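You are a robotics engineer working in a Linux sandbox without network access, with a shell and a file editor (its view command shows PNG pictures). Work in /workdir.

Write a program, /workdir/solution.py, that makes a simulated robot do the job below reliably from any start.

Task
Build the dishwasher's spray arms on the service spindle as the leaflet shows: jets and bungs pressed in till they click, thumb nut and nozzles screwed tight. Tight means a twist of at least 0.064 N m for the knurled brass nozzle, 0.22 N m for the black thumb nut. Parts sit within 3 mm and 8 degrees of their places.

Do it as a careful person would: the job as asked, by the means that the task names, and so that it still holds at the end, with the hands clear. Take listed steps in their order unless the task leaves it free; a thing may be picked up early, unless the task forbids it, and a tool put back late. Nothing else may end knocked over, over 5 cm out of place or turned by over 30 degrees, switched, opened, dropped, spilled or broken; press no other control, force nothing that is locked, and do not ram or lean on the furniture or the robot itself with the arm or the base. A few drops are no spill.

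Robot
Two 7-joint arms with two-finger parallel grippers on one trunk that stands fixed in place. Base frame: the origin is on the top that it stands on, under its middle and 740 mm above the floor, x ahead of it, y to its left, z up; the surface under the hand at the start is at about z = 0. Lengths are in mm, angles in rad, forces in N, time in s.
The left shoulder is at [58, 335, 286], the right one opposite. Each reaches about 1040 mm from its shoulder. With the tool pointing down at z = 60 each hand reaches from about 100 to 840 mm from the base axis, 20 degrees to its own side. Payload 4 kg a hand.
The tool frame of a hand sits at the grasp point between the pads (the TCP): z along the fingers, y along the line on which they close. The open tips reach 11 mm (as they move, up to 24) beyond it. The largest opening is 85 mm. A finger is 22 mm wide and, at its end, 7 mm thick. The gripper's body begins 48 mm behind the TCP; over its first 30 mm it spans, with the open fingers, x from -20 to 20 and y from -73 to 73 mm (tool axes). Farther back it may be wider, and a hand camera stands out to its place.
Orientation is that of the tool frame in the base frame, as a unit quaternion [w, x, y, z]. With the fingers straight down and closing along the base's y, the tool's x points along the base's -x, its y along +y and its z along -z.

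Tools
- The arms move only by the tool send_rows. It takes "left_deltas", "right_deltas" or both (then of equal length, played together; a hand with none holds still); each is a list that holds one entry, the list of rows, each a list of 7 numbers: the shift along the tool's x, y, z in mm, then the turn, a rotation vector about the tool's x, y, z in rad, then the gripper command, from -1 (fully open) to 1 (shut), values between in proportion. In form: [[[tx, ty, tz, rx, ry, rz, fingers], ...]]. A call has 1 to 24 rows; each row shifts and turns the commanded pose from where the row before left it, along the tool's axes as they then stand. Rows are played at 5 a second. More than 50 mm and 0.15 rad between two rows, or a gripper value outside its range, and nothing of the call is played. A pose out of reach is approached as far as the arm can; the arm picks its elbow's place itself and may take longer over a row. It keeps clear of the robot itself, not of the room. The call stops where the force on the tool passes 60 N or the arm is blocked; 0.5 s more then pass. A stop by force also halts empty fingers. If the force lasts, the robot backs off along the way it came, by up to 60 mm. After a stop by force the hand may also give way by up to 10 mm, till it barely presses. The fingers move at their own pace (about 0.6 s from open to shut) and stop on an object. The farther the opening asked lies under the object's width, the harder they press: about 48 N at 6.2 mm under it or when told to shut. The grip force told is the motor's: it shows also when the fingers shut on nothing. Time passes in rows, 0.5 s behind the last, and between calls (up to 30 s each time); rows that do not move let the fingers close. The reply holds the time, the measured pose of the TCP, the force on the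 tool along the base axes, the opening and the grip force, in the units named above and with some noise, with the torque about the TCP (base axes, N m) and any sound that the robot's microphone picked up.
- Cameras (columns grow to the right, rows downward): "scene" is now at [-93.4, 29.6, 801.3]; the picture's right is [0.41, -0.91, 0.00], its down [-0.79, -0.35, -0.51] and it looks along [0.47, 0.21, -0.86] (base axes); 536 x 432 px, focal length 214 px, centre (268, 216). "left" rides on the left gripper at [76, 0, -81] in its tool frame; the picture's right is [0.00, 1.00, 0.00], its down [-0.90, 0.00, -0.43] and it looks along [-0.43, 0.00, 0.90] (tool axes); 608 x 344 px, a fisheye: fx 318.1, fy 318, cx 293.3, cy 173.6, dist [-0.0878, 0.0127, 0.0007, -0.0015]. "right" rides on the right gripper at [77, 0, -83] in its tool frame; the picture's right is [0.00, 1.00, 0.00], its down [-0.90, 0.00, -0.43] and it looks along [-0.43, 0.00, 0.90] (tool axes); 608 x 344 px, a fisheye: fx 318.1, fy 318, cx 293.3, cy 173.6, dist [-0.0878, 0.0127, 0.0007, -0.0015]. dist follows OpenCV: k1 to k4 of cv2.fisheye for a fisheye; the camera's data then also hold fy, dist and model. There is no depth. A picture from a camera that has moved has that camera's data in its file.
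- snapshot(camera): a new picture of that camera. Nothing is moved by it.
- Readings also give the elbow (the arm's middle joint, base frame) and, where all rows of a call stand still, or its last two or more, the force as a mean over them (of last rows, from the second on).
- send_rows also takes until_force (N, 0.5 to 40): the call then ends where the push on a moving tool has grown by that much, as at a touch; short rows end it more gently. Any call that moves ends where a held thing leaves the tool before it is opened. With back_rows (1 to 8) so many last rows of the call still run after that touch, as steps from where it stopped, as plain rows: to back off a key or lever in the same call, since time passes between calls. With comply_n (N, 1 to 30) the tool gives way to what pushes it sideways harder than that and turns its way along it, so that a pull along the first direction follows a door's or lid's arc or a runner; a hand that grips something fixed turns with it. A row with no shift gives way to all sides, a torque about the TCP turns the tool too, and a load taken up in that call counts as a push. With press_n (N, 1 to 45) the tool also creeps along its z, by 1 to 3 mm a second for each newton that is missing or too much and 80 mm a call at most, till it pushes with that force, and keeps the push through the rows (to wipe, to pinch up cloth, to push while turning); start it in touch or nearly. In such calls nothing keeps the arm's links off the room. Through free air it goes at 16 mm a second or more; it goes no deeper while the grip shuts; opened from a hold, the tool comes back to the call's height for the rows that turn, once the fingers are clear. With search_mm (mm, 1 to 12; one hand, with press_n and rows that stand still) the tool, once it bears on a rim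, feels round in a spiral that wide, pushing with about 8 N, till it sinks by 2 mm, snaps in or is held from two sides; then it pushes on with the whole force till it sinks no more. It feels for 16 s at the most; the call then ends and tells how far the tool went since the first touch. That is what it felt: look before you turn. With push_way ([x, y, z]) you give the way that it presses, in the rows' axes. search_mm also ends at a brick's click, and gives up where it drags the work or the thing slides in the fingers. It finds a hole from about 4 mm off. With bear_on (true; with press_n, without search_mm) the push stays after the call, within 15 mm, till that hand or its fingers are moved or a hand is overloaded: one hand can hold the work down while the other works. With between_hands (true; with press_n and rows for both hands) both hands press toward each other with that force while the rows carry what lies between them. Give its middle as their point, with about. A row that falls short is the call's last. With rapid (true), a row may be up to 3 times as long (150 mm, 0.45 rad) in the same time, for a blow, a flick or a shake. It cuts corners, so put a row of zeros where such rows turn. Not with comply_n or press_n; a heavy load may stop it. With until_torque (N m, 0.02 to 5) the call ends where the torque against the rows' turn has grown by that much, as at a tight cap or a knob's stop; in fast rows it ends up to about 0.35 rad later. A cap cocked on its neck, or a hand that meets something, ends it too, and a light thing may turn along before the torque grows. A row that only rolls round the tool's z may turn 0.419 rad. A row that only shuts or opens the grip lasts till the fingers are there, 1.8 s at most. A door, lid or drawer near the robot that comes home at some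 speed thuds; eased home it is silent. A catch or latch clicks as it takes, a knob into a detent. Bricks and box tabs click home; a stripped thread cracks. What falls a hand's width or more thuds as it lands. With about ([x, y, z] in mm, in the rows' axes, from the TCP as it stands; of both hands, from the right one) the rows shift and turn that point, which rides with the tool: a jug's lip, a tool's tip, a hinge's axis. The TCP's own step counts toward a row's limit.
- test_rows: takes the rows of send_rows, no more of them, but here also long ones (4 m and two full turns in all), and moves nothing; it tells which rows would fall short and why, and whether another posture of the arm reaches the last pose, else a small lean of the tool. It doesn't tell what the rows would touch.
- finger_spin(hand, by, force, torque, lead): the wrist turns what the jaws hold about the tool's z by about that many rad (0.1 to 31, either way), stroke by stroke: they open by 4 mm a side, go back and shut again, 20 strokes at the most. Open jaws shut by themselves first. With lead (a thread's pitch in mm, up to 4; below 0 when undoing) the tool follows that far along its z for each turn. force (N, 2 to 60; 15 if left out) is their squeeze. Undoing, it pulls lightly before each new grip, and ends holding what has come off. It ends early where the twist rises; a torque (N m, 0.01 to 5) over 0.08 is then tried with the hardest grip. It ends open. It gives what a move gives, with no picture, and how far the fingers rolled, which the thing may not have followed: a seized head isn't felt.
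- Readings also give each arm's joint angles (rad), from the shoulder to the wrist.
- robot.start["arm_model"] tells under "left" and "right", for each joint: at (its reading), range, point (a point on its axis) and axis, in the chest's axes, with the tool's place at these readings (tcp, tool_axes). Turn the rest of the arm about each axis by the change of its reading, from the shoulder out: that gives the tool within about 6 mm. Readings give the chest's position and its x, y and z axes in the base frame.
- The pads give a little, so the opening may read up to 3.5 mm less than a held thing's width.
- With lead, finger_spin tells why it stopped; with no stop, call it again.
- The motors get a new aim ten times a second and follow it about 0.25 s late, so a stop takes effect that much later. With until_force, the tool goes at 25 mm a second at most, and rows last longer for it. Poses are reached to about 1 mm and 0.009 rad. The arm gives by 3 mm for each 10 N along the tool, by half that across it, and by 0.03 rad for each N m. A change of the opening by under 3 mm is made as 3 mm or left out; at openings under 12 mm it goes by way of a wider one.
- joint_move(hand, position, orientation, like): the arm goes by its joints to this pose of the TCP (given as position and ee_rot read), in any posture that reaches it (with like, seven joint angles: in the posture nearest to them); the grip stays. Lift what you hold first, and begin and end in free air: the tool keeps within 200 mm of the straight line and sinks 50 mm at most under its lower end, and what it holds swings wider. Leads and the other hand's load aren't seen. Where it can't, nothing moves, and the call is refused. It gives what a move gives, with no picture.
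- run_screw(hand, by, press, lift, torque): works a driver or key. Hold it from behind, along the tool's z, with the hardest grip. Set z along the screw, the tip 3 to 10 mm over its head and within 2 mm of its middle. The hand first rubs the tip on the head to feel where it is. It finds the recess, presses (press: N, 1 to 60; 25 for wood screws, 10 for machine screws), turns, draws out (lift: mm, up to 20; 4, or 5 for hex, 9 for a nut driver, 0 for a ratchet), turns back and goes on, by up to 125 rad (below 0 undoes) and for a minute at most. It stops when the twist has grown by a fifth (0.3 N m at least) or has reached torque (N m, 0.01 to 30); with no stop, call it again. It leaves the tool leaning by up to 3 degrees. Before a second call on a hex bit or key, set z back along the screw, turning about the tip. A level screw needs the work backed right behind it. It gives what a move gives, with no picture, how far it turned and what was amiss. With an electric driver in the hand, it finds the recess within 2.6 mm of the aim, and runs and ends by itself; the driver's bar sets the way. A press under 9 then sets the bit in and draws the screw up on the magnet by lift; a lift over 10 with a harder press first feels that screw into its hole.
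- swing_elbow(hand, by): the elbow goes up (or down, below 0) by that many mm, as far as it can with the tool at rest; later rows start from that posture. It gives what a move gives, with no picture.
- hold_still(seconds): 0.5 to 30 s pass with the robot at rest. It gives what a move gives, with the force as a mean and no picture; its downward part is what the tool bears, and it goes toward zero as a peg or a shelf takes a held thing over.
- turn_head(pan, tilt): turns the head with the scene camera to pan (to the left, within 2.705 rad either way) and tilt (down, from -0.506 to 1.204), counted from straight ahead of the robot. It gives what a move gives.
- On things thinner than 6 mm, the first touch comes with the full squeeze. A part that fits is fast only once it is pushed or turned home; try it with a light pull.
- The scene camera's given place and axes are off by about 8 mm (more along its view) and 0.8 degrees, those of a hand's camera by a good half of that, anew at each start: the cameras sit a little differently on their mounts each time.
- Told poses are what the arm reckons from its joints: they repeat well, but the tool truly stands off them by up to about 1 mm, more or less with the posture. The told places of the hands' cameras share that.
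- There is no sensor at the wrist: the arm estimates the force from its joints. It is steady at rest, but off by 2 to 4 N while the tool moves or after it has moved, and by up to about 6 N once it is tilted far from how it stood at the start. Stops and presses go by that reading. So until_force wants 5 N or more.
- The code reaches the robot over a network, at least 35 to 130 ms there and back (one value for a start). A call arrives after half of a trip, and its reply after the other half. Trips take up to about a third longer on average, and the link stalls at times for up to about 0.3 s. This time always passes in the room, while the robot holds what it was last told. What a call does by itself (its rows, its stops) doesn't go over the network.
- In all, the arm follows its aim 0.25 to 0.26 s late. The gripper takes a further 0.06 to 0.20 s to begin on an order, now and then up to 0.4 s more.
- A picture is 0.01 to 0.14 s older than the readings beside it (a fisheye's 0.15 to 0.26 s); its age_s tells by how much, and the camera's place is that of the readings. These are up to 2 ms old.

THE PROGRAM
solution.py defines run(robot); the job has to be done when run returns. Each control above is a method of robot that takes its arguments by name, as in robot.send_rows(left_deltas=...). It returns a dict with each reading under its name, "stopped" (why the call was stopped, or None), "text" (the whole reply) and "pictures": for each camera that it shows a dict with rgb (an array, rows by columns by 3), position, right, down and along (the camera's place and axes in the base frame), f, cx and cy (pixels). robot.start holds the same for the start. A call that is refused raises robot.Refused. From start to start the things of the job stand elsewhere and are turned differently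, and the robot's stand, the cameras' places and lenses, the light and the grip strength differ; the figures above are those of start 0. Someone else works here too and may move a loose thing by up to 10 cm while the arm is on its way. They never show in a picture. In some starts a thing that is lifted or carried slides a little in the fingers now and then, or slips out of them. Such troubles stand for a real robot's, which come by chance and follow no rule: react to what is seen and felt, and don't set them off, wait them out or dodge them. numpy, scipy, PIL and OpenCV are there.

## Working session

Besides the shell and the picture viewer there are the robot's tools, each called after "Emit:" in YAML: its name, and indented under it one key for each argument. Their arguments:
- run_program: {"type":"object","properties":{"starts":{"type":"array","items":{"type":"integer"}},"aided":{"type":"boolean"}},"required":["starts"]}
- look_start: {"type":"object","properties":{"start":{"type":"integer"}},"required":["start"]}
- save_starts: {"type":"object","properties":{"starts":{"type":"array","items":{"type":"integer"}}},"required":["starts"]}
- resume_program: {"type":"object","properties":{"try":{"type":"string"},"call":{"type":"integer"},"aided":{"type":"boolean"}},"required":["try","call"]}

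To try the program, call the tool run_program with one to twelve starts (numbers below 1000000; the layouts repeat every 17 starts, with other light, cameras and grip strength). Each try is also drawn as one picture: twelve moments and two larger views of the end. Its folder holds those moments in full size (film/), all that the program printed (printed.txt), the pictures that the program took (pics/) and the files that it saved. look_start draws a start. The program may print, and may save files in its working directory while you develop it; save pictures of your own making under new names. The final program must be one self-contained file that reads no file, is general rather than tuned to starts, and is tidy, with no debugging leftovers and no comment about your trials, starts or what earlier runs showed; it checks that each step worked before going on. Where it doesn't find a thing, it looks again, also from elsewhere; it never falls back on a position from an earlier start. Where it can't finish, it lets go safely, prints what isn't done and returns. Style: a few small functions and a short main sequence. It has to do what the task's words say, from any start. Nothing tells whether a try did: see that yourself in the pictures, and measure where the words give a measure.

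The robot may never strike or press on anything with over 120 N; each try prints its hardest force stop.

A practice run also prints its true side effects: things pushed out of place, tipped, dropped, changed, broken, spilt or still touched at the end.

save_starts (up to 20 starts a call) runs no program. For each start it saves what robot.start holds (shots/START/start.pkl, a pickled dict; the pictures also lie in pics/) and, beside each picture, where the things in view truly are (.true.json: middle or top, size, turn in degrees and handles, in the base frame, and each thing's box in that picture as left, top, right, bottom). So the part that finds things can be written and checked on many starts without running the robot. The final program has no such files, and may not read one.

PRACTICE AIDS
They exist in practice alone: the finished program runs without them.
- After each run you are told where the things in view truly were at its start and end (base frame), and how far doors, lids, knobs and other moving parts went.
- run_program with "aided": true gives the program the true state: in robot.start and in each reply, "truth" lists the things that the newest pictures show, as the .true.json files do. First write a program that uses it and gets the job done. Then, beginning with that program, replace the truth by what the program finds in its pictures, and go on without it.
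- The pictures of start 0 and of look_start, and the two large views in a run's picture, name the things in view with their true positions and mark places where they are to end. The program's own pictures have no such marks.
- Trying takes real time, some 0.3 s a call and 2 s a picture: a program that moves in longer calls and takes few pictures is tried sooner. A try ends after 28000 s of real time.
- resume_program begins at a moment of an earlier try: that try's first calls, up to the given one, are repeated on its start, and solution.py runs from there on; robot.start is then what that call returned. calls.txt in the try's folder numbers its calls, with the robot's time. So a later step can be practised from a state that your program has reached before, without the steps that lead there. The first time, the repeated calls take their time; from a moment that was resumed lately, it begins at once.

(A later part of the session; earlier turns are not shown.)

```bash
cd /workdir && ls -la . src tmp runs | head -120 && cat build.sh && cat src/a_geom.py src/b_arm.py
```

```text
.:
total 184
drwxr-xr-x  9 agent agent  4096 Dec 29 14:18 .
drwxr-xr-x 22 root  root   4096 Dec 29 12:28 ..
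drwxr-xr-x  2 agent agent  4096 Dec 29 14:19 __pycache__
-rw-r--r--  1 agent agent  2028 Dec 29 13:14 ba0.py
-rw-r--r--  1 agent agent    46 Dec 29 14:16 build.sh
-rw-r--r--  1 agent agent 11110 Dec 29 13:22 core.py
-rw-r--r--  1 agent agent 16519 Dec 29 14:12 core2.py
-rw-r--r--  1 agent agent 32440 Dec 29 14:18 core3.py
-rw-r--r--  1 agent agent  3215 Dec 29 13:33 ex1.py
-rw-r--r--  1 agent agent  1583 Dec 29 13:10 kin0.py
-rw-r--r--  1 agent agent  2392 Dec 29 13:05 lib0.py
-rw-r--r--  1 agent agent  1342 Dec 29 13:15 meas.py
-rw-r--r--  1 agent agent   786 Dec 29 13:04 mont.py
-rw-r--r--  1 agent agent   679 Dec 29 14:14 mv.py
-rw-r--r--  1 agent agent   929 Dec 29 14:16 off.py
-rw-r--r--  1 agent agent   687 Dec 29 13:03 ov.py
drwxr-xr-x  2 agent agent  4096 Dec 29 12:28 pics
drwxr-xr-x 38 agent agent  4096 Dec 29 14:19 runs
drwxr-xr-x 36 agent agent  4096 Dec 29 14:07 shots
-rw-r--r--  1 agent agent 32440 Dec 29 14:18 sol.py
-rw-r--r--  1 agent agent  2599 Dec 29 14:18 solution.py
drwxr-xr-x  2 agent agent  4096 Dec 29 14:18 src
drwxr-xr-x  3 agent agent  4096 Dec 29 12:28 start0
drwxr-xr-x  2 agent agent  4096 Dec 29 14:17 tmp
-rw-r--r--  1 agent agent  1757 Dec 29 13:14 vis0.py

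runs:
total 152
drwxr-xr-x 38 agent agent 4096 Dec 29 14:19 .
drwxr-xr-x  9 agent agent 4096 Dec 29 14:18 ..
drwxr-xr-x  3 agent agent 4096 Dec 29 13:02 002_start1
drwxr-xr-x  4 agent agent 4096 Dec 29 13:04 003_start1
drwxr-xr-x  4 agent agent 4096 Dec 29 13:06 004_start1
drwxr-xr-x  4 agent agent 4096 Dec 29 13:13 005_start1
drwxr-xr-x  4 agent agent 4096 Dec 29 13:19 006_start1
drwxr-xr-x  4 agent agent 4096 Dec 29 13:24 007_start1
drwxr-xr-x  4 agent agent 4096 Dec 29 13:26 008_start1
drwxr-xr-x  3 agent agent 4096 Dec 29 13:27 009_start1
drwxr-xr-x  4 agent agent 4096 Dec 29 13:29 010_start1
drwxr-xr-x  4 agent agent 4096 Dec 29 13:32 011_start1
drwxr-xr-x  4 agent agent 4096 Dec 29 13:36 012_start1
drwxr-xr-x  4 agent agent 4096 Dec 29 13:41 013_start1
drwxr-xr-x  4 agent agent 4096 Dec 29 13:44 014_start1
drwxr-xr-x  4 agent agent 4096 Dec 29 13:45 015_start1
drwxr-xr-x  4 agent agent 4096 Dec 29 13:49 016_start1
drwxr-xr-x  4 agent agent 4096 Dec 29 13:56 017_start1
drwxr-xr-x  4 agent agent 4096 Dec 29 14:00 018_start1
drwxr-xr-x  4 agent agent 4096 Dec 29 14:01 019_start0
drwxr-xr-x  4 agent agent 4096 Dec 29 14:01 019_start1
drwxr-xr-x  4 agent agent 4096 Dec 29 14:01 019_start2
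drwxr-xr-x  4 agent agent 4096 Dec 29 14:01 019_start3
drwxr-xr-x  4 agent agent 4096 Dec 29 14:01 019_start4
drwxr-xr-x  4 agent agent 4096 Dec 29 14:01 019_start5
drwxr-xr-x  4 agent agent 4096 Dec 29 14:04 020_start1
drwxr-xr-x  4 agent agent 4096 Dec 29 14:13 022_start17
drwxr-xr-x  4 agent agent 4096 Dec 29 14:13 022_start23
drwxr-xr-x  4 agent agent 4096 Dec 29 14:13 022_start26
drwxr-xr-x  4 agent agent 4096 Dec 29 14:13 022_start28
drwxr-xr-x  4 agent agent 4096 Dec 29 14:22 023_start17
drwxr-xr-x  4 agent agent 4096 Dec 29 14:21 023_start18
drwxr-xr-x  4 agent agent 4096 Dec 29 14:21 023_start20
drwxr-xr-x  4 agent agent 4096 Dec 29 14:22 023_start21
drwxr-xr-x  4 agent agent 4096 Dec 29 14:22 023_start23
drwxr-xr-x  4 agent agent 4096 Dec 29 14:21 023_start26
drwxr-xr-x  4 agent agent 4096 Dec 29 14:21 023_start28
drwxr-xr-x  4 agent agent 4096 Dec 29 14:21 023_start32

src:
total 48
drwxr-xr-x 2 agent agent 4096 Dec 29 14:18 .
drwxr-xr-x 9 agent agent 4096 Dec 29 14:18 ..
-rw-r--r-- 1 agent agent 3373 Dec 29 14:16 a_geom.py
-rw-r--r-- 1 agent agent 9182 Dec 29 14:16 b_arm.py
-rw-r--r-- 1 agent agent 2798 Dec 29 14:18 b_kinds.py
-rw-r--r-- 1 agent agent 3971 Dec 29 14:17 c_scene.py
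-rw-r--r-- 1 agent agent 7901 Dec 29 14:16 d_vision.py
-rw-r--r-- 1 agent agent 5215 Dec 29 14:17 e_find.py

tmp:
total 14820
drwxr-xr-x 2 agent agent    4096 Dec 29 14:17 .
drwxr-xr-x 9 agent agent    4096 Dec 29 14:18 ..
-rw-r--r-- 1 agent agent 3223621 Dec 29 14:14 a.png
-rw-r--r-- 1 agent agent 1134816 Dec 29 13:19 b.png
-rw-r--r-- 1 agent agent 2991566 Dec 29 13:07 c.png
-rw-r--r-- 1 agent agent    1003 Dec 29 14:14 col.py
-rw-r--r-- 1 agent agent     176 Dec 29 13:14 fix1L.npy
-rw-r--r-- 1 agent agent 1192439 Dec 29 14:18 m.png
-rw-r--r-- 1 agent agent 2226788 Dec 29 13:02 ov0.png
-rw-r--r-- 1 agent agent 2371888 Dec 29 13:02 ov1.png
-rw-r--r-- 1 agent agent 1987993 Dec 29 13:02 ov2.png
-rw-r--r-- 1 agent agent     512 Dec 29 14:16 t1.py
-rw-r--r-- 1 agent agent    1807 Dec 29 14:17 t2.py
cat /workdir/src/[a-z]_*.py > /workdir/sol.py
"""Builds the dishwasher's spray arm set on the service spindle.

Lengths are in mm, angles in degrees unless they belong to joints, poses are 4 x 4 matrices.
A part's own frame has its origin in the middle of its lower end and z along its axis.
"""
from dataclasses import dataclass
from functools import lru_cache, partial
from itertools import product

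import cv2
import numpy as np
from scipy import ndimage
from scipy.spatial.transform import Rotation

UP = np.array([0.0, 0.0, 1.0])


class Setback(Exception):
    """A step did not work out; it may be tried again."""


# ---------------------------------------------------------------- poses and solids

def shift(x=0.0, y=0.0, z=0.0):
    pose = np.eye(4)
    pose[:3, 3] = x, y, z
    return pose


def turn(axis, degrees):
    pose = np.eye(4)
    i, j = {"x": (1, 2), "y": (2, 0), "z": (0, 1)}[axis]
    c, s = np.cos(np.radians(degrees)), np.sin(np.radians(degrees))
    pose[i, i], pose[i, j], pose[j, i], pose[j, j] = c, -s, s, c
    return pose


def frame(position, rotation):
    pose = np.eye(4)
    pose[:3, :3], pose[:3, 3] = rotation, position
    return pose


def apply(pose, points):
    return np.asarray(points, float) @ np.swapaxes(pose[..., :3, :3], -1, -2) + (
        pose[..., None, :3, 3] if pose.ndim > 2 else pose[:3, 3])


def unit(vector):
    return vector / (np.linalg.norm(vector, axis=-1, keepdims=True) + 1e-12)


def heading(vector):
    return np.degrees(np.arctan2(vector[1], vector[0]))


def angle(a, b):
    return np.degrees(np.arccos(np.clip(unit(a) @ unit(b), -1, 1)))


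inv = np.linalg.inv
DOWN = turn("y", 180)
CAMERA_AHEAD = turn("x", 180)


def box(x, y, z):
    """A solid is (pose of its middle, half sizes, radius by which it is rounded about z)."""
    return shift(*np.mean([x, y, z], 1)), np.abs(np.diff([x, y, z]).ravel()) / 2, 0.0


def rod(radius, z):
    return shift(z=np.mean(z)), np.array([0, 0, (z[1] - z[0]) / 2]), radius


def placed(pose, solids):
    return [(pose @ middle, half, radius) for middle, half, radius in solids]


def clearance(balls, solids):
    """The least gap between balls (rows of x, y, z, radius) and solids, told up to 30 mm."""
    balls = balls.reshape(-1, 4)
    low, high = (balls[:, :3] - balls[:, 3:]).min(0), (balls[:, :3] + balls[:, 3:]).max(0)
    least = 30.0
    for middle, half, radius in solids:
        span = np.abs(middle[:3, :3]) @ (half + [radius, radius, 0]) + least
        if (middle[:3, 3] + span < low).any() or (middle[:3, 3] - span > high).any():
            continue
        d = np.abs((balls[:, :3] - middle[:3, 3]) @ middle[:3, :3]) - half
        side = np.hypot(*np.maximum(d[:, :2], 0).T) + np.minimum(d[:, :2].max(1), 0) - radius
        gap = np.hypot(np.maximum(side, 0), np.maximum(d[:, 2], 0)) + np.minimum(np.maximum(side, d[:, 2]), 0)
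        least = min(least, (gap - balls[:, 3]).min())
    return least


def fill(x, y, z, radius):
    """Balls that fill a box."""
    steps = [np.linspace(a + radius, b - radius, int(np.ceil((b - a - 2 * radius) / (1.5 * radius))) + 1)
             if b - a > 2 * radius else [(a + b) / 2] for a, b in (x, y, z)]
    return np.array([[*p, radius] for p in product(*steps)])


def carried(poses, balls):
    points = apply(np.asarray(poses), balls[:, :3])
    return np.concatenate([points, np.broadcast_to(balls[:, 3:], points[..., :1].shape)], -1)


# ---------------------------------------------------------------- the arms

PAD = 11.0          # half the width of a finger
FULL = 85.0         # the widest opening
EFFORT = np.array([1, 1, 1, 1, 1.5, 1.5, 0.5])
HAND = np.vstack([fill((-20, 20), (-44, 44), (-95, -46), 8), fill((-58, -30), (-20, 20), (-118, -76), 7),
                  fill((40, 100), (-16, 16), (-122, -77), 8), fill((-52, 85), (-52, 52), (-185, -130), 24),
                  [[0, 0, -122, 42], [0, 0, -200, 48], [0, 0, -250, 48]]])


def reach(opening):
    """How far the finger tips stand beyond the TCP."""
    return np.sqrt(57 ** 2 - (opening / 2 - 6) ** 2) - 32.8


@lru_cache(None)
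def hand_balls(opening):
    """The hand as balls in the tool's frame."""
    y, z = opening / 2, reach(opening)
    link = [fill((-19, 19), (b - 16, b), (c - 8, c + 8), 8)
            for b, c in np.linspace((y + 30, z - 46), (67 + opening / 11, -64), 5)]
    finger = np.vstack([fill((-PAD, PAD), (y, y + 7), (z - 10, z), 1.75),
                        fill((-PAD, PAD), (y, y + 13.5), (z - 35, z - 7), 3.4),
                        fill((-16, 16), (y, y + 24), (z - 56, z - 33), 6), *link])
    return np.vstack([finger, finger * [1, -1, 1, 1], HAND])


class Arm:
    """One arm: its kinematics, its readings and its moves."""

    def __init__(self, robot, side):
        self.robot, self.side = robot, side
        model = robot.start["arm_model"][side]
        points = np.array(model["point"]) + robot.start["chest position"]
        self.low, self.high = np.array(model["range"]).T
        self.shoulder = np.array([*points[0, :2], points[1, 2]])
        self.upper, self.fore = np.linalg.norm(points[[3, 5]] - points[[1, 3]], axis=1)
        self.hand = np.linalg.norm(np.add(model["tcp"], robot.start["chest position"]) - points[5])
        self.sign, along = np.ones(7), [UP, points[3] - points[1], points[5] - points[3], points[6] - points[5]]
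        self.sign[::2] = np.sign(np.sum(np.array(model["axis"])[::2] * along, 1))
        self.lens = np.eye(4)
        self.rest = np.array([240, 700 * np.sign(self.shoulder[1]), 340])
        self.load = self.grip = None
        self.read(robot.start)
        self.asked = FULL

    def read(self, reply):
        self.reply = reply
        w, x, y, z = reply[self.side + "_ee_rot"]
        self.pose = frame(reply[self.side + "_position"], Rotation.from_quat([x, y, z, w]).as_matrix())
        self.joints = np.array(reply[self.side + "_joint angles"])
        self.force = np.array(reply[self.side + "_force"])
        self.opening = reply[self.side + "_opening"]
        return reply

    def forward(self, joints):
        """Elbow, wrist and tool pose for rows of joint angles."""
        q = np.atleast_2d(joints) * self.sign
        upper = Rotation.from_euler("ZYZ", q[:, :3])
        fore = upper * Rotation.from_euler("Y", q[:, 3:4])
        tool = fore * Rotation.from_euler("ZYZ", q[:, 4:] + [0, 0, np.pi])
        elbow = self.shoulder + upper.apply(UP) * self.upper
        wrist = elbow + fore.apply(UP) * self.fore
        poses = np.tile(np.eye(4), (len(q), 1, 1))
        poses[:, :3, :3], poses[:, :3, 3] = tool.as_matrix(), wrist + tool.apply(UP) * self.hand
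        return elbow, wrist, poses

    def postures(self, pose):
        """Joint angles for a tool pose, one row per elbow swivel and branch, and what each costs."""
        line = pose[:3, 3] - pose[:3, 2] * self.hand - self.shoulder
        far = np.linalg.norm(line)
        if not self.upper - self.fore + 1 < far < self.upper + self.fore - 12:
            return None
        swivel = np.radians(np.arange(-60, 61, 12.0))
        along = (self.upper ** 2 - self.fore ** 2 + far ** 2) / (2 * far)
        side = unit(np.cross(UP, line))
        out = np.outer(np.cos(swivel), np.cross(line / far, side)) + np.outer(np.sin(swivel), side)
        elbow = line / far * along + out * np.sqrt(self.upper ** 2 - along ** 2)
        z, fore = unit(elbow), unit(line - elbow)
        y = unit(np.cross(z, fore))
        bend = np.arccos(np.sum(z * fore, 1))
        first = zyz(np.stack([np.cross(y, z), y, z], 2))
        last = zyz(np.stack([np.cross(y, fore), y, fore], 1) @ pose[:3, :3] * [-1, -1, 1])
        q = np.vstack([np.column_stack([a, bend, b]) for a in first for b in last]) * self.sign
        q = (q + np.pi) % (2 * np.pi) - np.pi
        room = np.minimum(q - self.low, self.high - q).min(1)
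        cost = (np.tile(swivel, 4) ** 2 + 0.15 * q[:, 2] ** 2 + 0.1 * q[:, 4] ** 2
                + 8 * np.maximum(0.3 - room, 0) + 6 * np.maximum(0.35 - np.abs(q[:, 5]), 0))
        return q, np.where(room > 0.06, cost, np.inf)

    def posture(self, poses, start, gap):
        """The best joint angles at the first of some poses, such that the others follow smoothly."""
        found = [self.postures(pose) for pose in poses]
        if any(f is None for f in found):
            return None, np.inf
        q = np.array([f[0] for f in found])
        cost = np.max([f[1] for f in found], 0) + 0.35 * (np.abs(q[0] - start) * EFFORT).max(1)
        if len(poses) > 1:
            cost[np.abs(np.diff(q, axis=0)).max((0, 2)) > 0.7] = np.inf
        for best in np.argsort(cost)[:6]:
            if np.isfinite(cost[best]) and gap(self.link_balls(q[:, best])) > 8:
                return q[0, best], cost[best]
        return None, np.inf

    def raised(self, joints, height):
        """The nearest posture with the tool higher by so much."""
        found = self.postures(shift(z=height) @ self.forward(joints)[2][0])
        if found is None:
            return joints
        far = np.abs(found[0] - joints).max(1) + np.isinf(found[1]) * 9
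        return found[0][far.argmin()] if far.min() < 1.2 else joints

    def link_balls(self, joints):
        elbow, wrist, _ = self.forward(joints)
        points = np.concatenate([np.linspace((self.shoulder + elbow) / 2, elbow, 5), np.linspace(elbow, wrist, 7)])
        return np.concatenate([points, np.full(points[..., :1].shape, 52.0)], -1)

    def solids(self):
        """This arm as it stands, as an obstacle for the other."""
        elbow, wrist, poses = self.forward(self.joints)
        ends = [self.shoulder, elbow[0], wrist[0], poses[0, :3, 3]]
        return [(frame(a, Rotation.align_vectors([b - a], [UP])[0].as_matrix()) @ middle, half, radius)
                for a, b, wide in zip(ends, ends[1:], (70, 70, 105))
                for middle, half, radius in [rod(wide, (-50, np.linalg.norm(b - a) + 50))]]

    def send(self, rows, **options):
        fingers = 1 - 2 * self.asked / FULL
        rows = [[*map(float, row), float(fingers)] for row in rows]
        return self.read(self.robot.send_rows(**{self.side + "_deltas": [rows]}, **options))

    def rows_to(self, pose, step):
        way = inv(self.pose) @ pose
        spin = Rotation.from_matrix(way[:3, :3]).as_rotvec()
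        n = int(np.ceil(max(np.linalg.norm(way[:3, 3]) / step, np.linalg.norm(spin) / 0.12, 1)))
        return [[*Rotation.from_rotvec(-spin * i / n).apply(way[:3, 3] / n), *spin / n] for i in range(n)]

    def glide(self, pose, step=30, **options):
        """Goes straight to a pose; tells whether it got there."""
        rows = self.rows_to(pose, step)
        for i in range(0, len(rows), 24):
            if self.send(rows[i:i + 24], **options)["stopped"]:
                return False
        return np.linalg.norm(self.pose[:3, 3] - pose[:3, 3]) < 2.5

    def nudge(self, way, step=10, **options):
        """Shifts the tool by a vector in the base frame."""
        return self.glide(shift(*way) @ self.pose, step, **options)

    def fingers(self, opening):
        self.asked = float(np.clip(opening, 0, FULL))
        self.send(np.zeros((1, 6)))

    def swing(self, start, end, pose=None, splits=4):
        """Follows the straight line between two sets of joint angles, in pieces that keep close to it."""
        line = self.forward(np.linspace(start, end, 9))[2]
        points, pose = line[:, :3, 3], line[-1] if pose is None else pose
        bulge = np.linalg.norm(points - np.linspace(points[0], points[-1], 9), axis=1).max()
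        if not splits or bulge < 130 and points[:, 2].min() > points[[0, -1], 2].min() - 30:
            x, y, z, w = Rotation.from_matrix(pose[:3, :3]).as_quat().tolist()
            try:
                self.read(self.robot.joint_move(hand=self.side, position=pose[:3, 3].tolist(),
                                                orientation=[w, x, y, z], like=end.tolist()))
            except self.robot.Refused as refusal:
                if not splits:
                    raise Setback(str(refusal)) from refusal
            else:
                if self.reply["stopped"]:
                    raise Setback(self.reply["stopped"])
                return
        self.swing(start, (start + end) / 2, None, splits - 1)
        self.swing((start + end) / 2, end, pose, splits - 1)


def zyz(m):
    """Both sets of z-y-z Euler angles of rotation matrices."""
    a = np.column_stack([np.arctan2(m[:, 1, 2], m[:, 0, 2]), np.arccos(np.clip(m[:, 2, 2], -1, 1)),
                         np.arctan2(m[:, 2, 1], -m[:, 2, 0])])
    return a, a * [1, -1, 1] + [np.pi, 0, np.pi]
```

```bash
cd /workdir && cat src/b_kinds.py src/c_scene.py
```

```text
# ---------------------------------------------------------------- the things of the job

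@dataclass(eq=False)
class Kind:
    """A shape: convex pieces for the cameras, solids for the planner."""
    name: str
    colour: str
    pieces: list
    solids: list
    round: bool

    def __post_init__(self):
        corners = np.vstack(self.pieces)
        low, high = corners.min(0), corners.max(0)
        self.size, self.middle = high - low, (low + high) / 2
        _, self.width, self.height = self.size
        self.balls = fill(*zip(low, high), min(high - low) / 2)
        self.span = np.linalg.norm(high - low) / 2


@dataclass(eq=False)
class Thing:
    kind: Kind
    pose: np.ndarray
    loose: bool = True

    @property
    def middle(self):
        return apply(self.pose, self.kind.middle)

    @property
    def solids(self):
        return placed(self.pose, self.kind.solids)


def turned(name, colour, *pieces):
    """A round part; each piece is a list of (height, radius)."""
    a = np.radians(np.arange(0, 360, 15))
    corners = [np.vstack([np.column_stack([r * np.cos(a), r * np.sin(a), 0 * a + z]) for z, r in piece])
               for piece in pieces]
    return Kind(name, colour, corners, [rod(piece[0][1], (piece[0][0], piece[-1][0])) for piece in pieces], True)


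def slab(name, colour, height, *quarter):
    """A flat thing, from the corners of a quarter of its outline."""
    corners = np.array([(x * i, y * j, z) for x, y in quarter for i, j, z in product((1, -1), (1, -1), (0, height))], float)
    return Kind(name, colour, [corners], [box(*zip(corners.min(0), corners.max(0)))], False)


RING = turned("bearing ring", "pale", [(0, 17), (9, 17)])
SLEEVE = turned("spacer sleeve", "pale", [(0, 12.5), (30, 12.5)])
NUT = turned("thumb nut", "dark", [(0, 17), (18, 17)])
JET = turned("jet", "blue", [(0, 4.4), (8, 4.4)], [(8, 8), (19.3, 8), (23.4, 6)])
BUNG = turned("bung", "red", [(0, 6.4), (9, 6.4)], [(9, 10.5), (22, 10.5)])
NOZZLE = turned("nozzle", "brass", [(0, 3.8), (7, 3.8)], [(7, 9.4), (19.5, 9.4), (25, 4)])
WASH_ARM = slab("wash arm", "any", 22, (0, 20.5), (157, 14), (162, 10))
RINSE_ARM = slab("rinse arm", "any", 14, (0, 13.5), (96, 9.8), (100, 6))
BIG_BLOCK = slab("big block", "wood", 14, (89, 43))
SMALL_BLOCK = slab("small block", "wood", 14, (44, 20))

PLATE = slab("stand", "any", 8, (67, 160))
SPINDLE = shift(-17)    # the spindle's foot in the plate's frame
PLATE.solids += placed(SPINDLE, [
    rod(22, (0, 20)), rod(15.5, (0, 28)), rod(6, (0, 118)), box((61, 73), (-18.5, 18.5), (0, 89)),
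    *[s for j in (1, -1) for s in (box((61, 73), (j * 11.5, j * 18.5), (0, 100)),
                                   box((-16, 16), (j * 124, j * 154), (0, 37)),
                                   box((-23, 23), (j * 124, j * 136), (0, 51)))]])


# ---------------------------------------------------------------- the room to move in

CELL = 8.0
CORNER = np.array([-140.0, -900.0, 0.0])
FLOOR = CORNER + CELL * np.stack(np.meshgrid(np.arange(130), np.arange(255), [0], indexing="ij"), -1)[:, :, 0]
TALLEST = 275       # nothing on the bench is taller than the leaflet
ROBOT = placed(shift(), [rod(75, (0, 900))]) + [s for y in (330, -330) for s in placed(shift(60, y), [rod(62, (0, 345))])]
ROUGH = np.vstack([fill((-22, 22), (-72, 72), (-90, 24), 22), fill((-60, 102), (-24, 24), (-126, -74), 24),
                   HAND[HAND[:, 3] > 20]])


class Scene:
    """Known things as solids, and all else that stands on the bench as a field of distances."""

    def __init__(self, arms):
        self.arms, self.things = arms, []
        self.set_clutter(np.full(FLOOR.shape[:2], TALLEST))

    def set_clutter(self, heights):
        self.heights = heights
        self.room = ndimage.distance_transform_edt(np.arange(0, TALLEST + 110, CELL) >= heights[..., None], CELL)

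    def gap(self, balls, skip=None, more=()):
        balls = balls.reshape(-1, 4)
        room = ndimage.map_coordinates(self.room, (balls[:, :3] - CORNER).T / CELL, order=1, mode="nearest")
        solids = [s for thing in self.things if thing is not skip for s in thing.solids]
        return min((np.minimum(room - CELL / 2, balls[:, 2]) - balls[:, 3]).min(),
                   clearance(balls, [*solids, *ROBOT, *more]))

    def path_gap(self, arm, path):
        """The least gap of arm, hand and load along straight lines between sets of joint angles."""
        q = np.vstack([np.linspace(a, b, int(np.abs(b - a).max() / 0.08) + 2) for a, b in zip(path, path[1:])])
        hand = ROUGH if arm.load is None else np.vstack([ROUGH, carried(inv(arm.grip), arm.load.kind.balls)])
        balls = np.vstack([carried(arm.forward(q)[2], hand).reshape(-1, 4), arm.link_balls(q).reshape(-1, 4)])
        return self.gap(balls, arm.load, [s for other in self.arms if other is not arm for s in other.solids()])

    def route(self, arm, goal):
        start, dice = arm.joints, np.random.default_rng(0)
        paths = [[start, goal]]
        for height in (80, 160, 260):
            paths += [[start, arm.raised((start + goal) / 2, height), goal],
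                      [start, arm.raised(start, height), arm.raised(goal, height), goal]]
        for spread in np.linspace(0.2, 0.9, 150):
            via = np.clip((start + goal) / 2 + dice.normal(0, spread, 7), arm.low + 0.2, arm.high - 0.2)
            paths.append([start, paths[4][1], via, paths[4][2], goal])
        need = min(22, self.path_gap(arm, [start, start]) - 3, self.path_gap(arm, [goal, goal]) - 3)
        for path in paths:
            if self.path_gap(arm, path) > need:
                return path
        raise Setback(f"no free way for the {arm.side} arm")

    def travel(self, arm, pose, joints):
        """Takes the tool through free air to a pose."""
        path = self.route(arm, joints)
        for a, b in zip(path, path[1:]):
            arm.swing(a, b, pose if b is joints else None)

    def visit(self, arm, poses):
        """Goes to the handiest of some poses; tells whether there was one."""
        others = [s for other in self.arms if other is not arm for s in other.solids()]
        gap = partial(self.gap, skip=arm.load, more=others)
        plans = [(*arm.posture([pose], arm.joints, gap), pose) for pose in poses if gap(carried(pose, ROUGH)) > 15]
        joints, cost, pose = min(plans, key=lambda plan: plan[1], default=(None, np.inf, None))
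        if joints is not None:
            self.travel(arm, pose, joints)
        return joints is not None

    def park(self, arm):
        if abs(arm.pose[1, 3] - arm.rest[1]) > 20 or arm.pose[2, 3] < arm.rest[2] - 20:
            if not self.visit(arm, [shift(*arm.rest) @ turn("z", a) @ CAMERA_AHEAD for a in range(0, 360, 30)]):
                raise Setback(f"the {arm.side} arm cannot draw back")
```

```bash
cd /workdir && cat src/d_vision.py src/e_find.py
```

```text
# ---------------------------------------------------------------- pictures

def ramp(value, none, full):
    return np.clip((value - none) / (full - none), 0, 1)


class View:
    """A hand camera's picture, with its colours taken relative to the green of the bench."""

    def __init__(self, arm, picture):
        self.arm = arm
        self.mount = frame(picture["position"], np.transpose([picture[k] for k in ("right", "down", "along")]))
        self.focal, self.centre = np.array([picture["f"], picture["fy"]]), np.array([picture["cx"], picture["cy"]])
        self.bend = [*picture["dist"][::-1], 1]
        rgb = cv2.GaussianBlur(picture["rgb"].astype(np.float32), (0, 0), 0.6)
        self.seen = cv2.erode(self.free_field(rgb), np.ones((7, 7), np.uint8), borderValue=0).astype(np.float32)
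        red, green, blue = cv2.split(rgb / self.bench_colour(rgb[self.seen > 0]))
        self.light = (red + green + blue) / 3
        self.purple = ((red + blue) / 2 - green) / (self.light + 0.1)
        self.warm = (red - blue) / (self.light + 0.1)

    def free_field(self, rgb):
        """The pixels inside the lens circle that the fingers leave free."""
        free = np.ones(rgb.shape[:2], np.uint8)
        _, labels = cv2.connectedComponents((cv2.blur(rgb, (3, 3)).max(2) < 6).astype(np.uint8))
        free[np.isin(labels, labels[[0, 0, -1, -1], [0, -1, 0, -1]]) & (labels > 0)] = 0
        balls = carried(self.arm.pose, hand_balls(round(self.arm.opening))[:-len(HAND)])
        sizes = (balls[:, 3] + 4) * self.focal[0] / np.linalg.norm(balls[:, :3] - self.pose[:3, 3], axis=1)
        for (u, v), size in zip(self.project(balls[:, :3]), sizes):
            cv2.circle(free, (int(u), int(v)), int(size), 0, -1)
        return free

    @staticmethod
    def bench_colour(pixels):
        pixels = pixels[::5] + 1
        tint = pixels / pixels[:, 1:2]
        green = (pixels[:, 1] > 45) & (tint[:, 0] < 1.03) & (tint[:, 2] < 0.95) & (tint[:, 0] + tint[:, 2] < 1.8)
        if green.sum() < 200:
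            return np.float32([125, 138, 107])
        return np.median(tint[green], 0) * np.percentile(pixels[green, 1], 70).astype(np.float32)

    @property
    def pose(self):
        return self.mount @ self.arm.lens

    def project(self, points):
        pose = self.pose
        local = (points - pose[:3, 3]) @ pose[:3, :3]
        out = np.hypot(local[..., 0], local[..., 1]) + 1e-9
        tilt = np.minimum(np.arctan2(out, local[..., 2]), 1.5)
        return local[..., :2] * (tilt * np.polyval(self.bend, tilt ** 2) / out)[..., None] * self.focal + self.centre

    def share(self, colour):
        """How well each pixel has a colour, from 0 to 1."""
        purple, warm, light = self.purple, self.warm, self.light
        if colour == "blue":
            return ramp(-warm, 0.25, 0.7)
        if colour == "red":
            return ramp(purple, 0.22, 0.42) * ramp(warm, 0.2, 0.6)
        if colour == "brass":
            return ramp(warm - 3 * purple, 0.25, 0.85)
        if colour == "wood":
            return ramp(warm, 0.2, 0.5)
        plain = np.maximum(ramp(purple, 0.02, 0.11), ramp(np.abs(warm), 0.2, 0.5))
        if colour == "any":
            return plain
        plain = plain * ramp(np.abs(warm), 0.5, 0.3)
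        return plain * (ramp(light, 0.95, 0.65) if colour == "dark" else ramp(light, 0.35, 0.7))


def sample(image, pixels):
    return cv2.remap(image, pixels.astype(np.float32), None, cv2.INTER_LINEAR)


def outline(view, kind, pose):
    """Points on a thing's silhouette, their pixels, and the way out of it there."""
    eye, hulls, found = view.pose[:3, 3], [], []
    for piece in kind.pieces:
        corners = apply(pose, piece)
        flat = ((corners - eye)[:, :2] * eye[2] / (eye[2] - corners[:, 2:])).astype(np.float32)
        order = cv2.convexHull(flat, returnPoints=False).ravel()
        hulls.append(np.column_stack([corners, flat])[[*order, order[0]]])
    for hull in hulls:
        along = np.append(0, np.linalg.norm(np.diff(hull[:, 3:], axis=0), axis=1).cumsum())
        stops = np.linspace(0, along[-1], int(min(along[-1] / 1.5, 150)), endpoint=False)
        points = np.column_stack([np.interp(stops, along, column) for column in hull.T])
        pixels = view.project(points[:, :3])
        ways = unit(np.roll(pixels, -1, 0) - np.roll(pixels, 1, 0))[:, ::-1] * [-1, 1]
        outer = [all(cv2.pointPolygonTest(other[:, 3:].astype(np.float32), point[3:].tolist(), False) < 0
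                     for other in hulls if other is not hull) for point in points]
        found.append(np.column_stack([points[:, :3], pixels, ways])[outer])
    return np.split(np.vstack(found), [3, 5], 1)


def edges(view, share, kind, pose, within):
    """For the visible points of the silhouette: how far out the picture's edge lies, and how clear it is."""
    points, pixels, ways = outline(view, kind, pose)
    steps = np.arange(-within - 3, within + 3.1, 0.25)
    lines = pixels[:, None] + ways[:, None] * steps[:, None]
    seen = sample(view.seen, lines[:, len(steps) // 2 + np.array([-8, 8])]).min(1) > 0.99
    slope = np.arange(-12, 13) * np.exp(-(np.arange(-12, 13) / 6.5) ** 2)
    drop = -ndimage.correlate1d(sample(share, lines), slope / slope[13:].sum())[:, 12:-12]
    drop *= sample(view.seen, lines)[:, 12:-12]
    best = (drop * (1 - 0.4 * (steps[12:-12] / within) ** 2)).argmax(1)
    return points[seen], ways[seen], steps[12:-12][best][seen], drop[np.arange(len(best)), best][seen]


def match(kind, pose, shares):
    """How clearly a thing shows at a pose, from 0 to 1; shares holds the colour's share for each view."""
    found = [(edges(view, share, kind, pose, 0.75)[3], view.pose[:3, 3] - pose[:3, 3]) for view, share in shares.items()]
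    clear = np.concatenate([drop for drop, _ in found])
    weights = np.concatenate([drop * 0 + unit(ray)[2] ** 2 / (ray @ ray) for drop, ray in found])
    return np.average(clear, weights=weights) if len(clear) > 15 else 0.0


def fit(kind, pose, shares, within=(6, 3, 1.5), rise=0.3, lean=0.5, lens_of=None):
    """Lays a thing's silhouette on the edges in the pictures, searching so many mm to either side.

    rise and lean tell how far its height and tilt may give. With lens_of, that arm's camera mount is fitted too.
    """
    lens = [8, 8, 8, 0.02, 0.02, 0.02] if lens_of else [1e-6] * 6
    stiff = np.array([50, 50, rise, np.radians(lean), np.radians(lean), 1, *lens, 1]) ** -2.0
    total = np.zeros(13)
    for span in within:
        middle, rows, misses, clear = apply(pose, kind.middle), [], [], []
        for view, share in shares.items():
            eye, axes = view.pose[:3, 3], view.pose[:3, :3]
            width = round(max(span * view.focal[0] / np.linalg.norm(eye - middle), 2))
            points, ways, miss, drop = edges(view, share, kind, pose, width)
            slope = np.einsum("nkj,nj->nk", view.project(points[:, None] + np.eye(3)) - view.project(points)[:, None], ways)
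            rows.append(np.column_stack([slope, np.cross(points - middle, slope), -slope @ axes,
                                         -np.cross(points - eye, slope) @ axes, np.ones(len(points))]))
            misses.append(miss)
            clear.append(ramp(drop, 0.15, 0.6))
        rows, misses, clear = np.vstack(rows), np.concatenate(misses) - total[12], np.concatenate(clear)
        step = np.zeros(13)
        for tolerance in span * np.array([2, 1, 0.6, 0.4, 0.4]):
            weights = clear / (1 + ((misses - rows @ step) / tolerance) ** 2) ** 2
            step = np.linalg.solve(rows.T * weights @ rows + np.diag(stiff), rows.T @ (weights * misses) - stiff * total)
        total += step
        pose = frame(middle + step[:3], Rotation.from_rotvec(step[3:6]).as_matrix()) @ shift(*-middle) @ pose
        if lens_of:
            lens_of.lens = lens_of.lens @ frame(step[6:9], Rotation.from_rotvec(step[9:12]).as_matrix())
    return pose


# ---------------------------------------------------------------- finding things

PLAN = np.stack(np.meshgrid(np.arange(-20, 760, 2.0), np.arange(-800, 1100, 2.0), [11.0], indexing="ij"), -1)[:, :, 0]


def plans(views, colours):
    """For each colour, where on the bench it lies, as seen from above."""
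    sums, weights = dict.fromkeys(colours, 0), 0.02
    for view in views:
        pixels = view.project(PLAN)
        weight = sample(view.seen, pixels) * unit(view.pose[:3, 3] - PLAN)[..., 2].astype(np.float32) ** 4
        weights = weights + weight
        for colour in colours:
            sums[colour] = sums[colour] + weight * sample(view.share(colour), pixels)
    return {colour: total / weights for colour, total in sums.items()}


def spots(kind, plan):
    """Places (x, y, heading) at which a plan looks like a kind's footprint, best first."""
    size, scores = int(kind.span / 2) + 9, []
    headings = [0] if kind.round else np.arange(-90, 90, 5)
    for a in headings:
        body = np.zeros((2 * size + 1,) * 2, np.uint8)
        corners = apply(turn("z", a), np.vstack(kind.pieces))[:, 1::-1] / 2 + size
        cv2.fillConvexPoly(body, cv2.convexHull(corners.round().astype(np.int32)), 1)
        away = ndimage.distance_transform_edt(1 - body)
        rim = (away > 2) & (away < 7)
        scores.append(cv2.filter2D(plan, -1, body / body.sum() - rim / rim.sum()))
    best = np.max(scores, 0)
    peaks = np.argwhere((best == ndimage.maximum_filter(best, int(kind.width / 2))) & (best > 0.15))
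    return [(*PLAN[i, j, :2], headings[np.argmax([score[i, j] for score in scores])])
            for i, j in sorted(peaks, key=lambda peak: -best[tuple(peak)])]


def lying(kind, x, y, floor, a):
    """A round part on its side with its head towards a; its own x points up."""
    return shift(x, y, floor + kind.width / 2) @ turn("z", a + 180) @ turn("y", -90) @ shift(z=-kind.height / 2)


def rests(kind, x, y, floor, a):
    """The ways a thing may have come to rest at a place."""
    poses = [shift(x, y, floor) @ turn("z", a)]
    if kind.round:
        poses += [lying(kind, x, y, floor, a) for a in range(0, 360 if len(kind.pieces) > 1 else 180, 45)]
    if kind.round and len(kind.pieces) > 1:
        poses.append(shift(x, y, floor + kind.height) @ DOWN)
    return poses


def clearest(views, colour, point, count=4):
    """The views that show a point best, each with its share of a colour."""
    rays = {view: view.pose[:3, 3] - point for view in views if sample(view.seen, view.project(point[None, None]))[0, 0]}
    ranked = sorted(rays, key=lambda view: np.linalg.norm(rays[view]) / unit(rays[view])[2])
    return {view: view.share(colour) for view in ranked[:count]}


def identify(kind, views, spot, things):
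    """The best pose for a thing of a kind near a spot, and how clearly it shows there."""
    x, y, a = spot
    shares = clearest(views, kind.colour, np.array([x, y, 11.0]), 4 if kind.round else 8)
    if not shares:
        return None, 0
    floors = {0} | {thing.kind.height for thing in things
                    if not thing.loose and clearance(np.array([x, y, 4, 8.0]), thing.solids[:1]) < 0}
    within = (6, 3, 1.5) if kind.round else (14, 8, 4, 2, 1.5)
    poses = [fit(kind, pose, shares, within) for floor in floors for pose in rests(kind, x, y, floor, a)]
    score, pose = max(((match(kind, pose, shares), pose) for pose in poses), key=lambda pair: pair[0])
    leaning = fit(kind, pose, shares, (4, 3, 2, 1.5), rise=4, lean=20)
    if match(kind, leaning, shares) > score + 0.05:
        return leaning, match(kind, leaning, shares)
    return pose, score


def detect(kind, count, views, plan, things, allowed):
    """Up to so many things of a kind that are none of the known things."""
    def free(x, y, others):
        return clearance(np.array([x, y, 11, 3.0]), [s for t in others if t.loose or not kind.round for s in t.solids]) > 0

    places = [spot for spot in spots(kind, plan) if allowed(*spot[:2]) and free(*spot[:2], things)]
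    found = []
    for pose, score in sorted((identify(kind, views, spot, things) for spot in places[:count + 3]), key=lambda pair: -pair[1]):
        if score > 0.3 and len(found) < count and free(*apply(pose, kind.middle)[:2], found):
            found.append(Thing(kind, pose))
            found[-1].score = score
    return found


def clutter(views, things):
    """How high something may stand on each cell of the bench, leaving out the known things."""
    benches = {view: cv2.erode(np.uint8((cv2.blur(view.share("any"), (3, 3)) < 0.3) * view.seen), np.ones((5, 5)))
               for view in views}
    heights, standing = np.zeros(FLOOR.shape[:2]), np.ones(FLOOR.shape[:2], bool)
    for thing in things:
        local = np.abs(apply(inv(thing.pose), FLOOR + thing.middle * UP) - thing.kind.middle)
        standing &= (local > np.array(thing.kind.size) / 2 + 12).any(-1)
    for z in np.arange(CELL / 2, TALLEST, CELL):
        for view, bench in benches.items():
            u, v = np.clip(view.project(FLOOR[standing] + UP * z), 0, np.subtract(bench.shape[::-1], 1)).astype(int).T
            standing[standing] = bench[v, u] == 0
        heights += standing * CELL
    return heights
```

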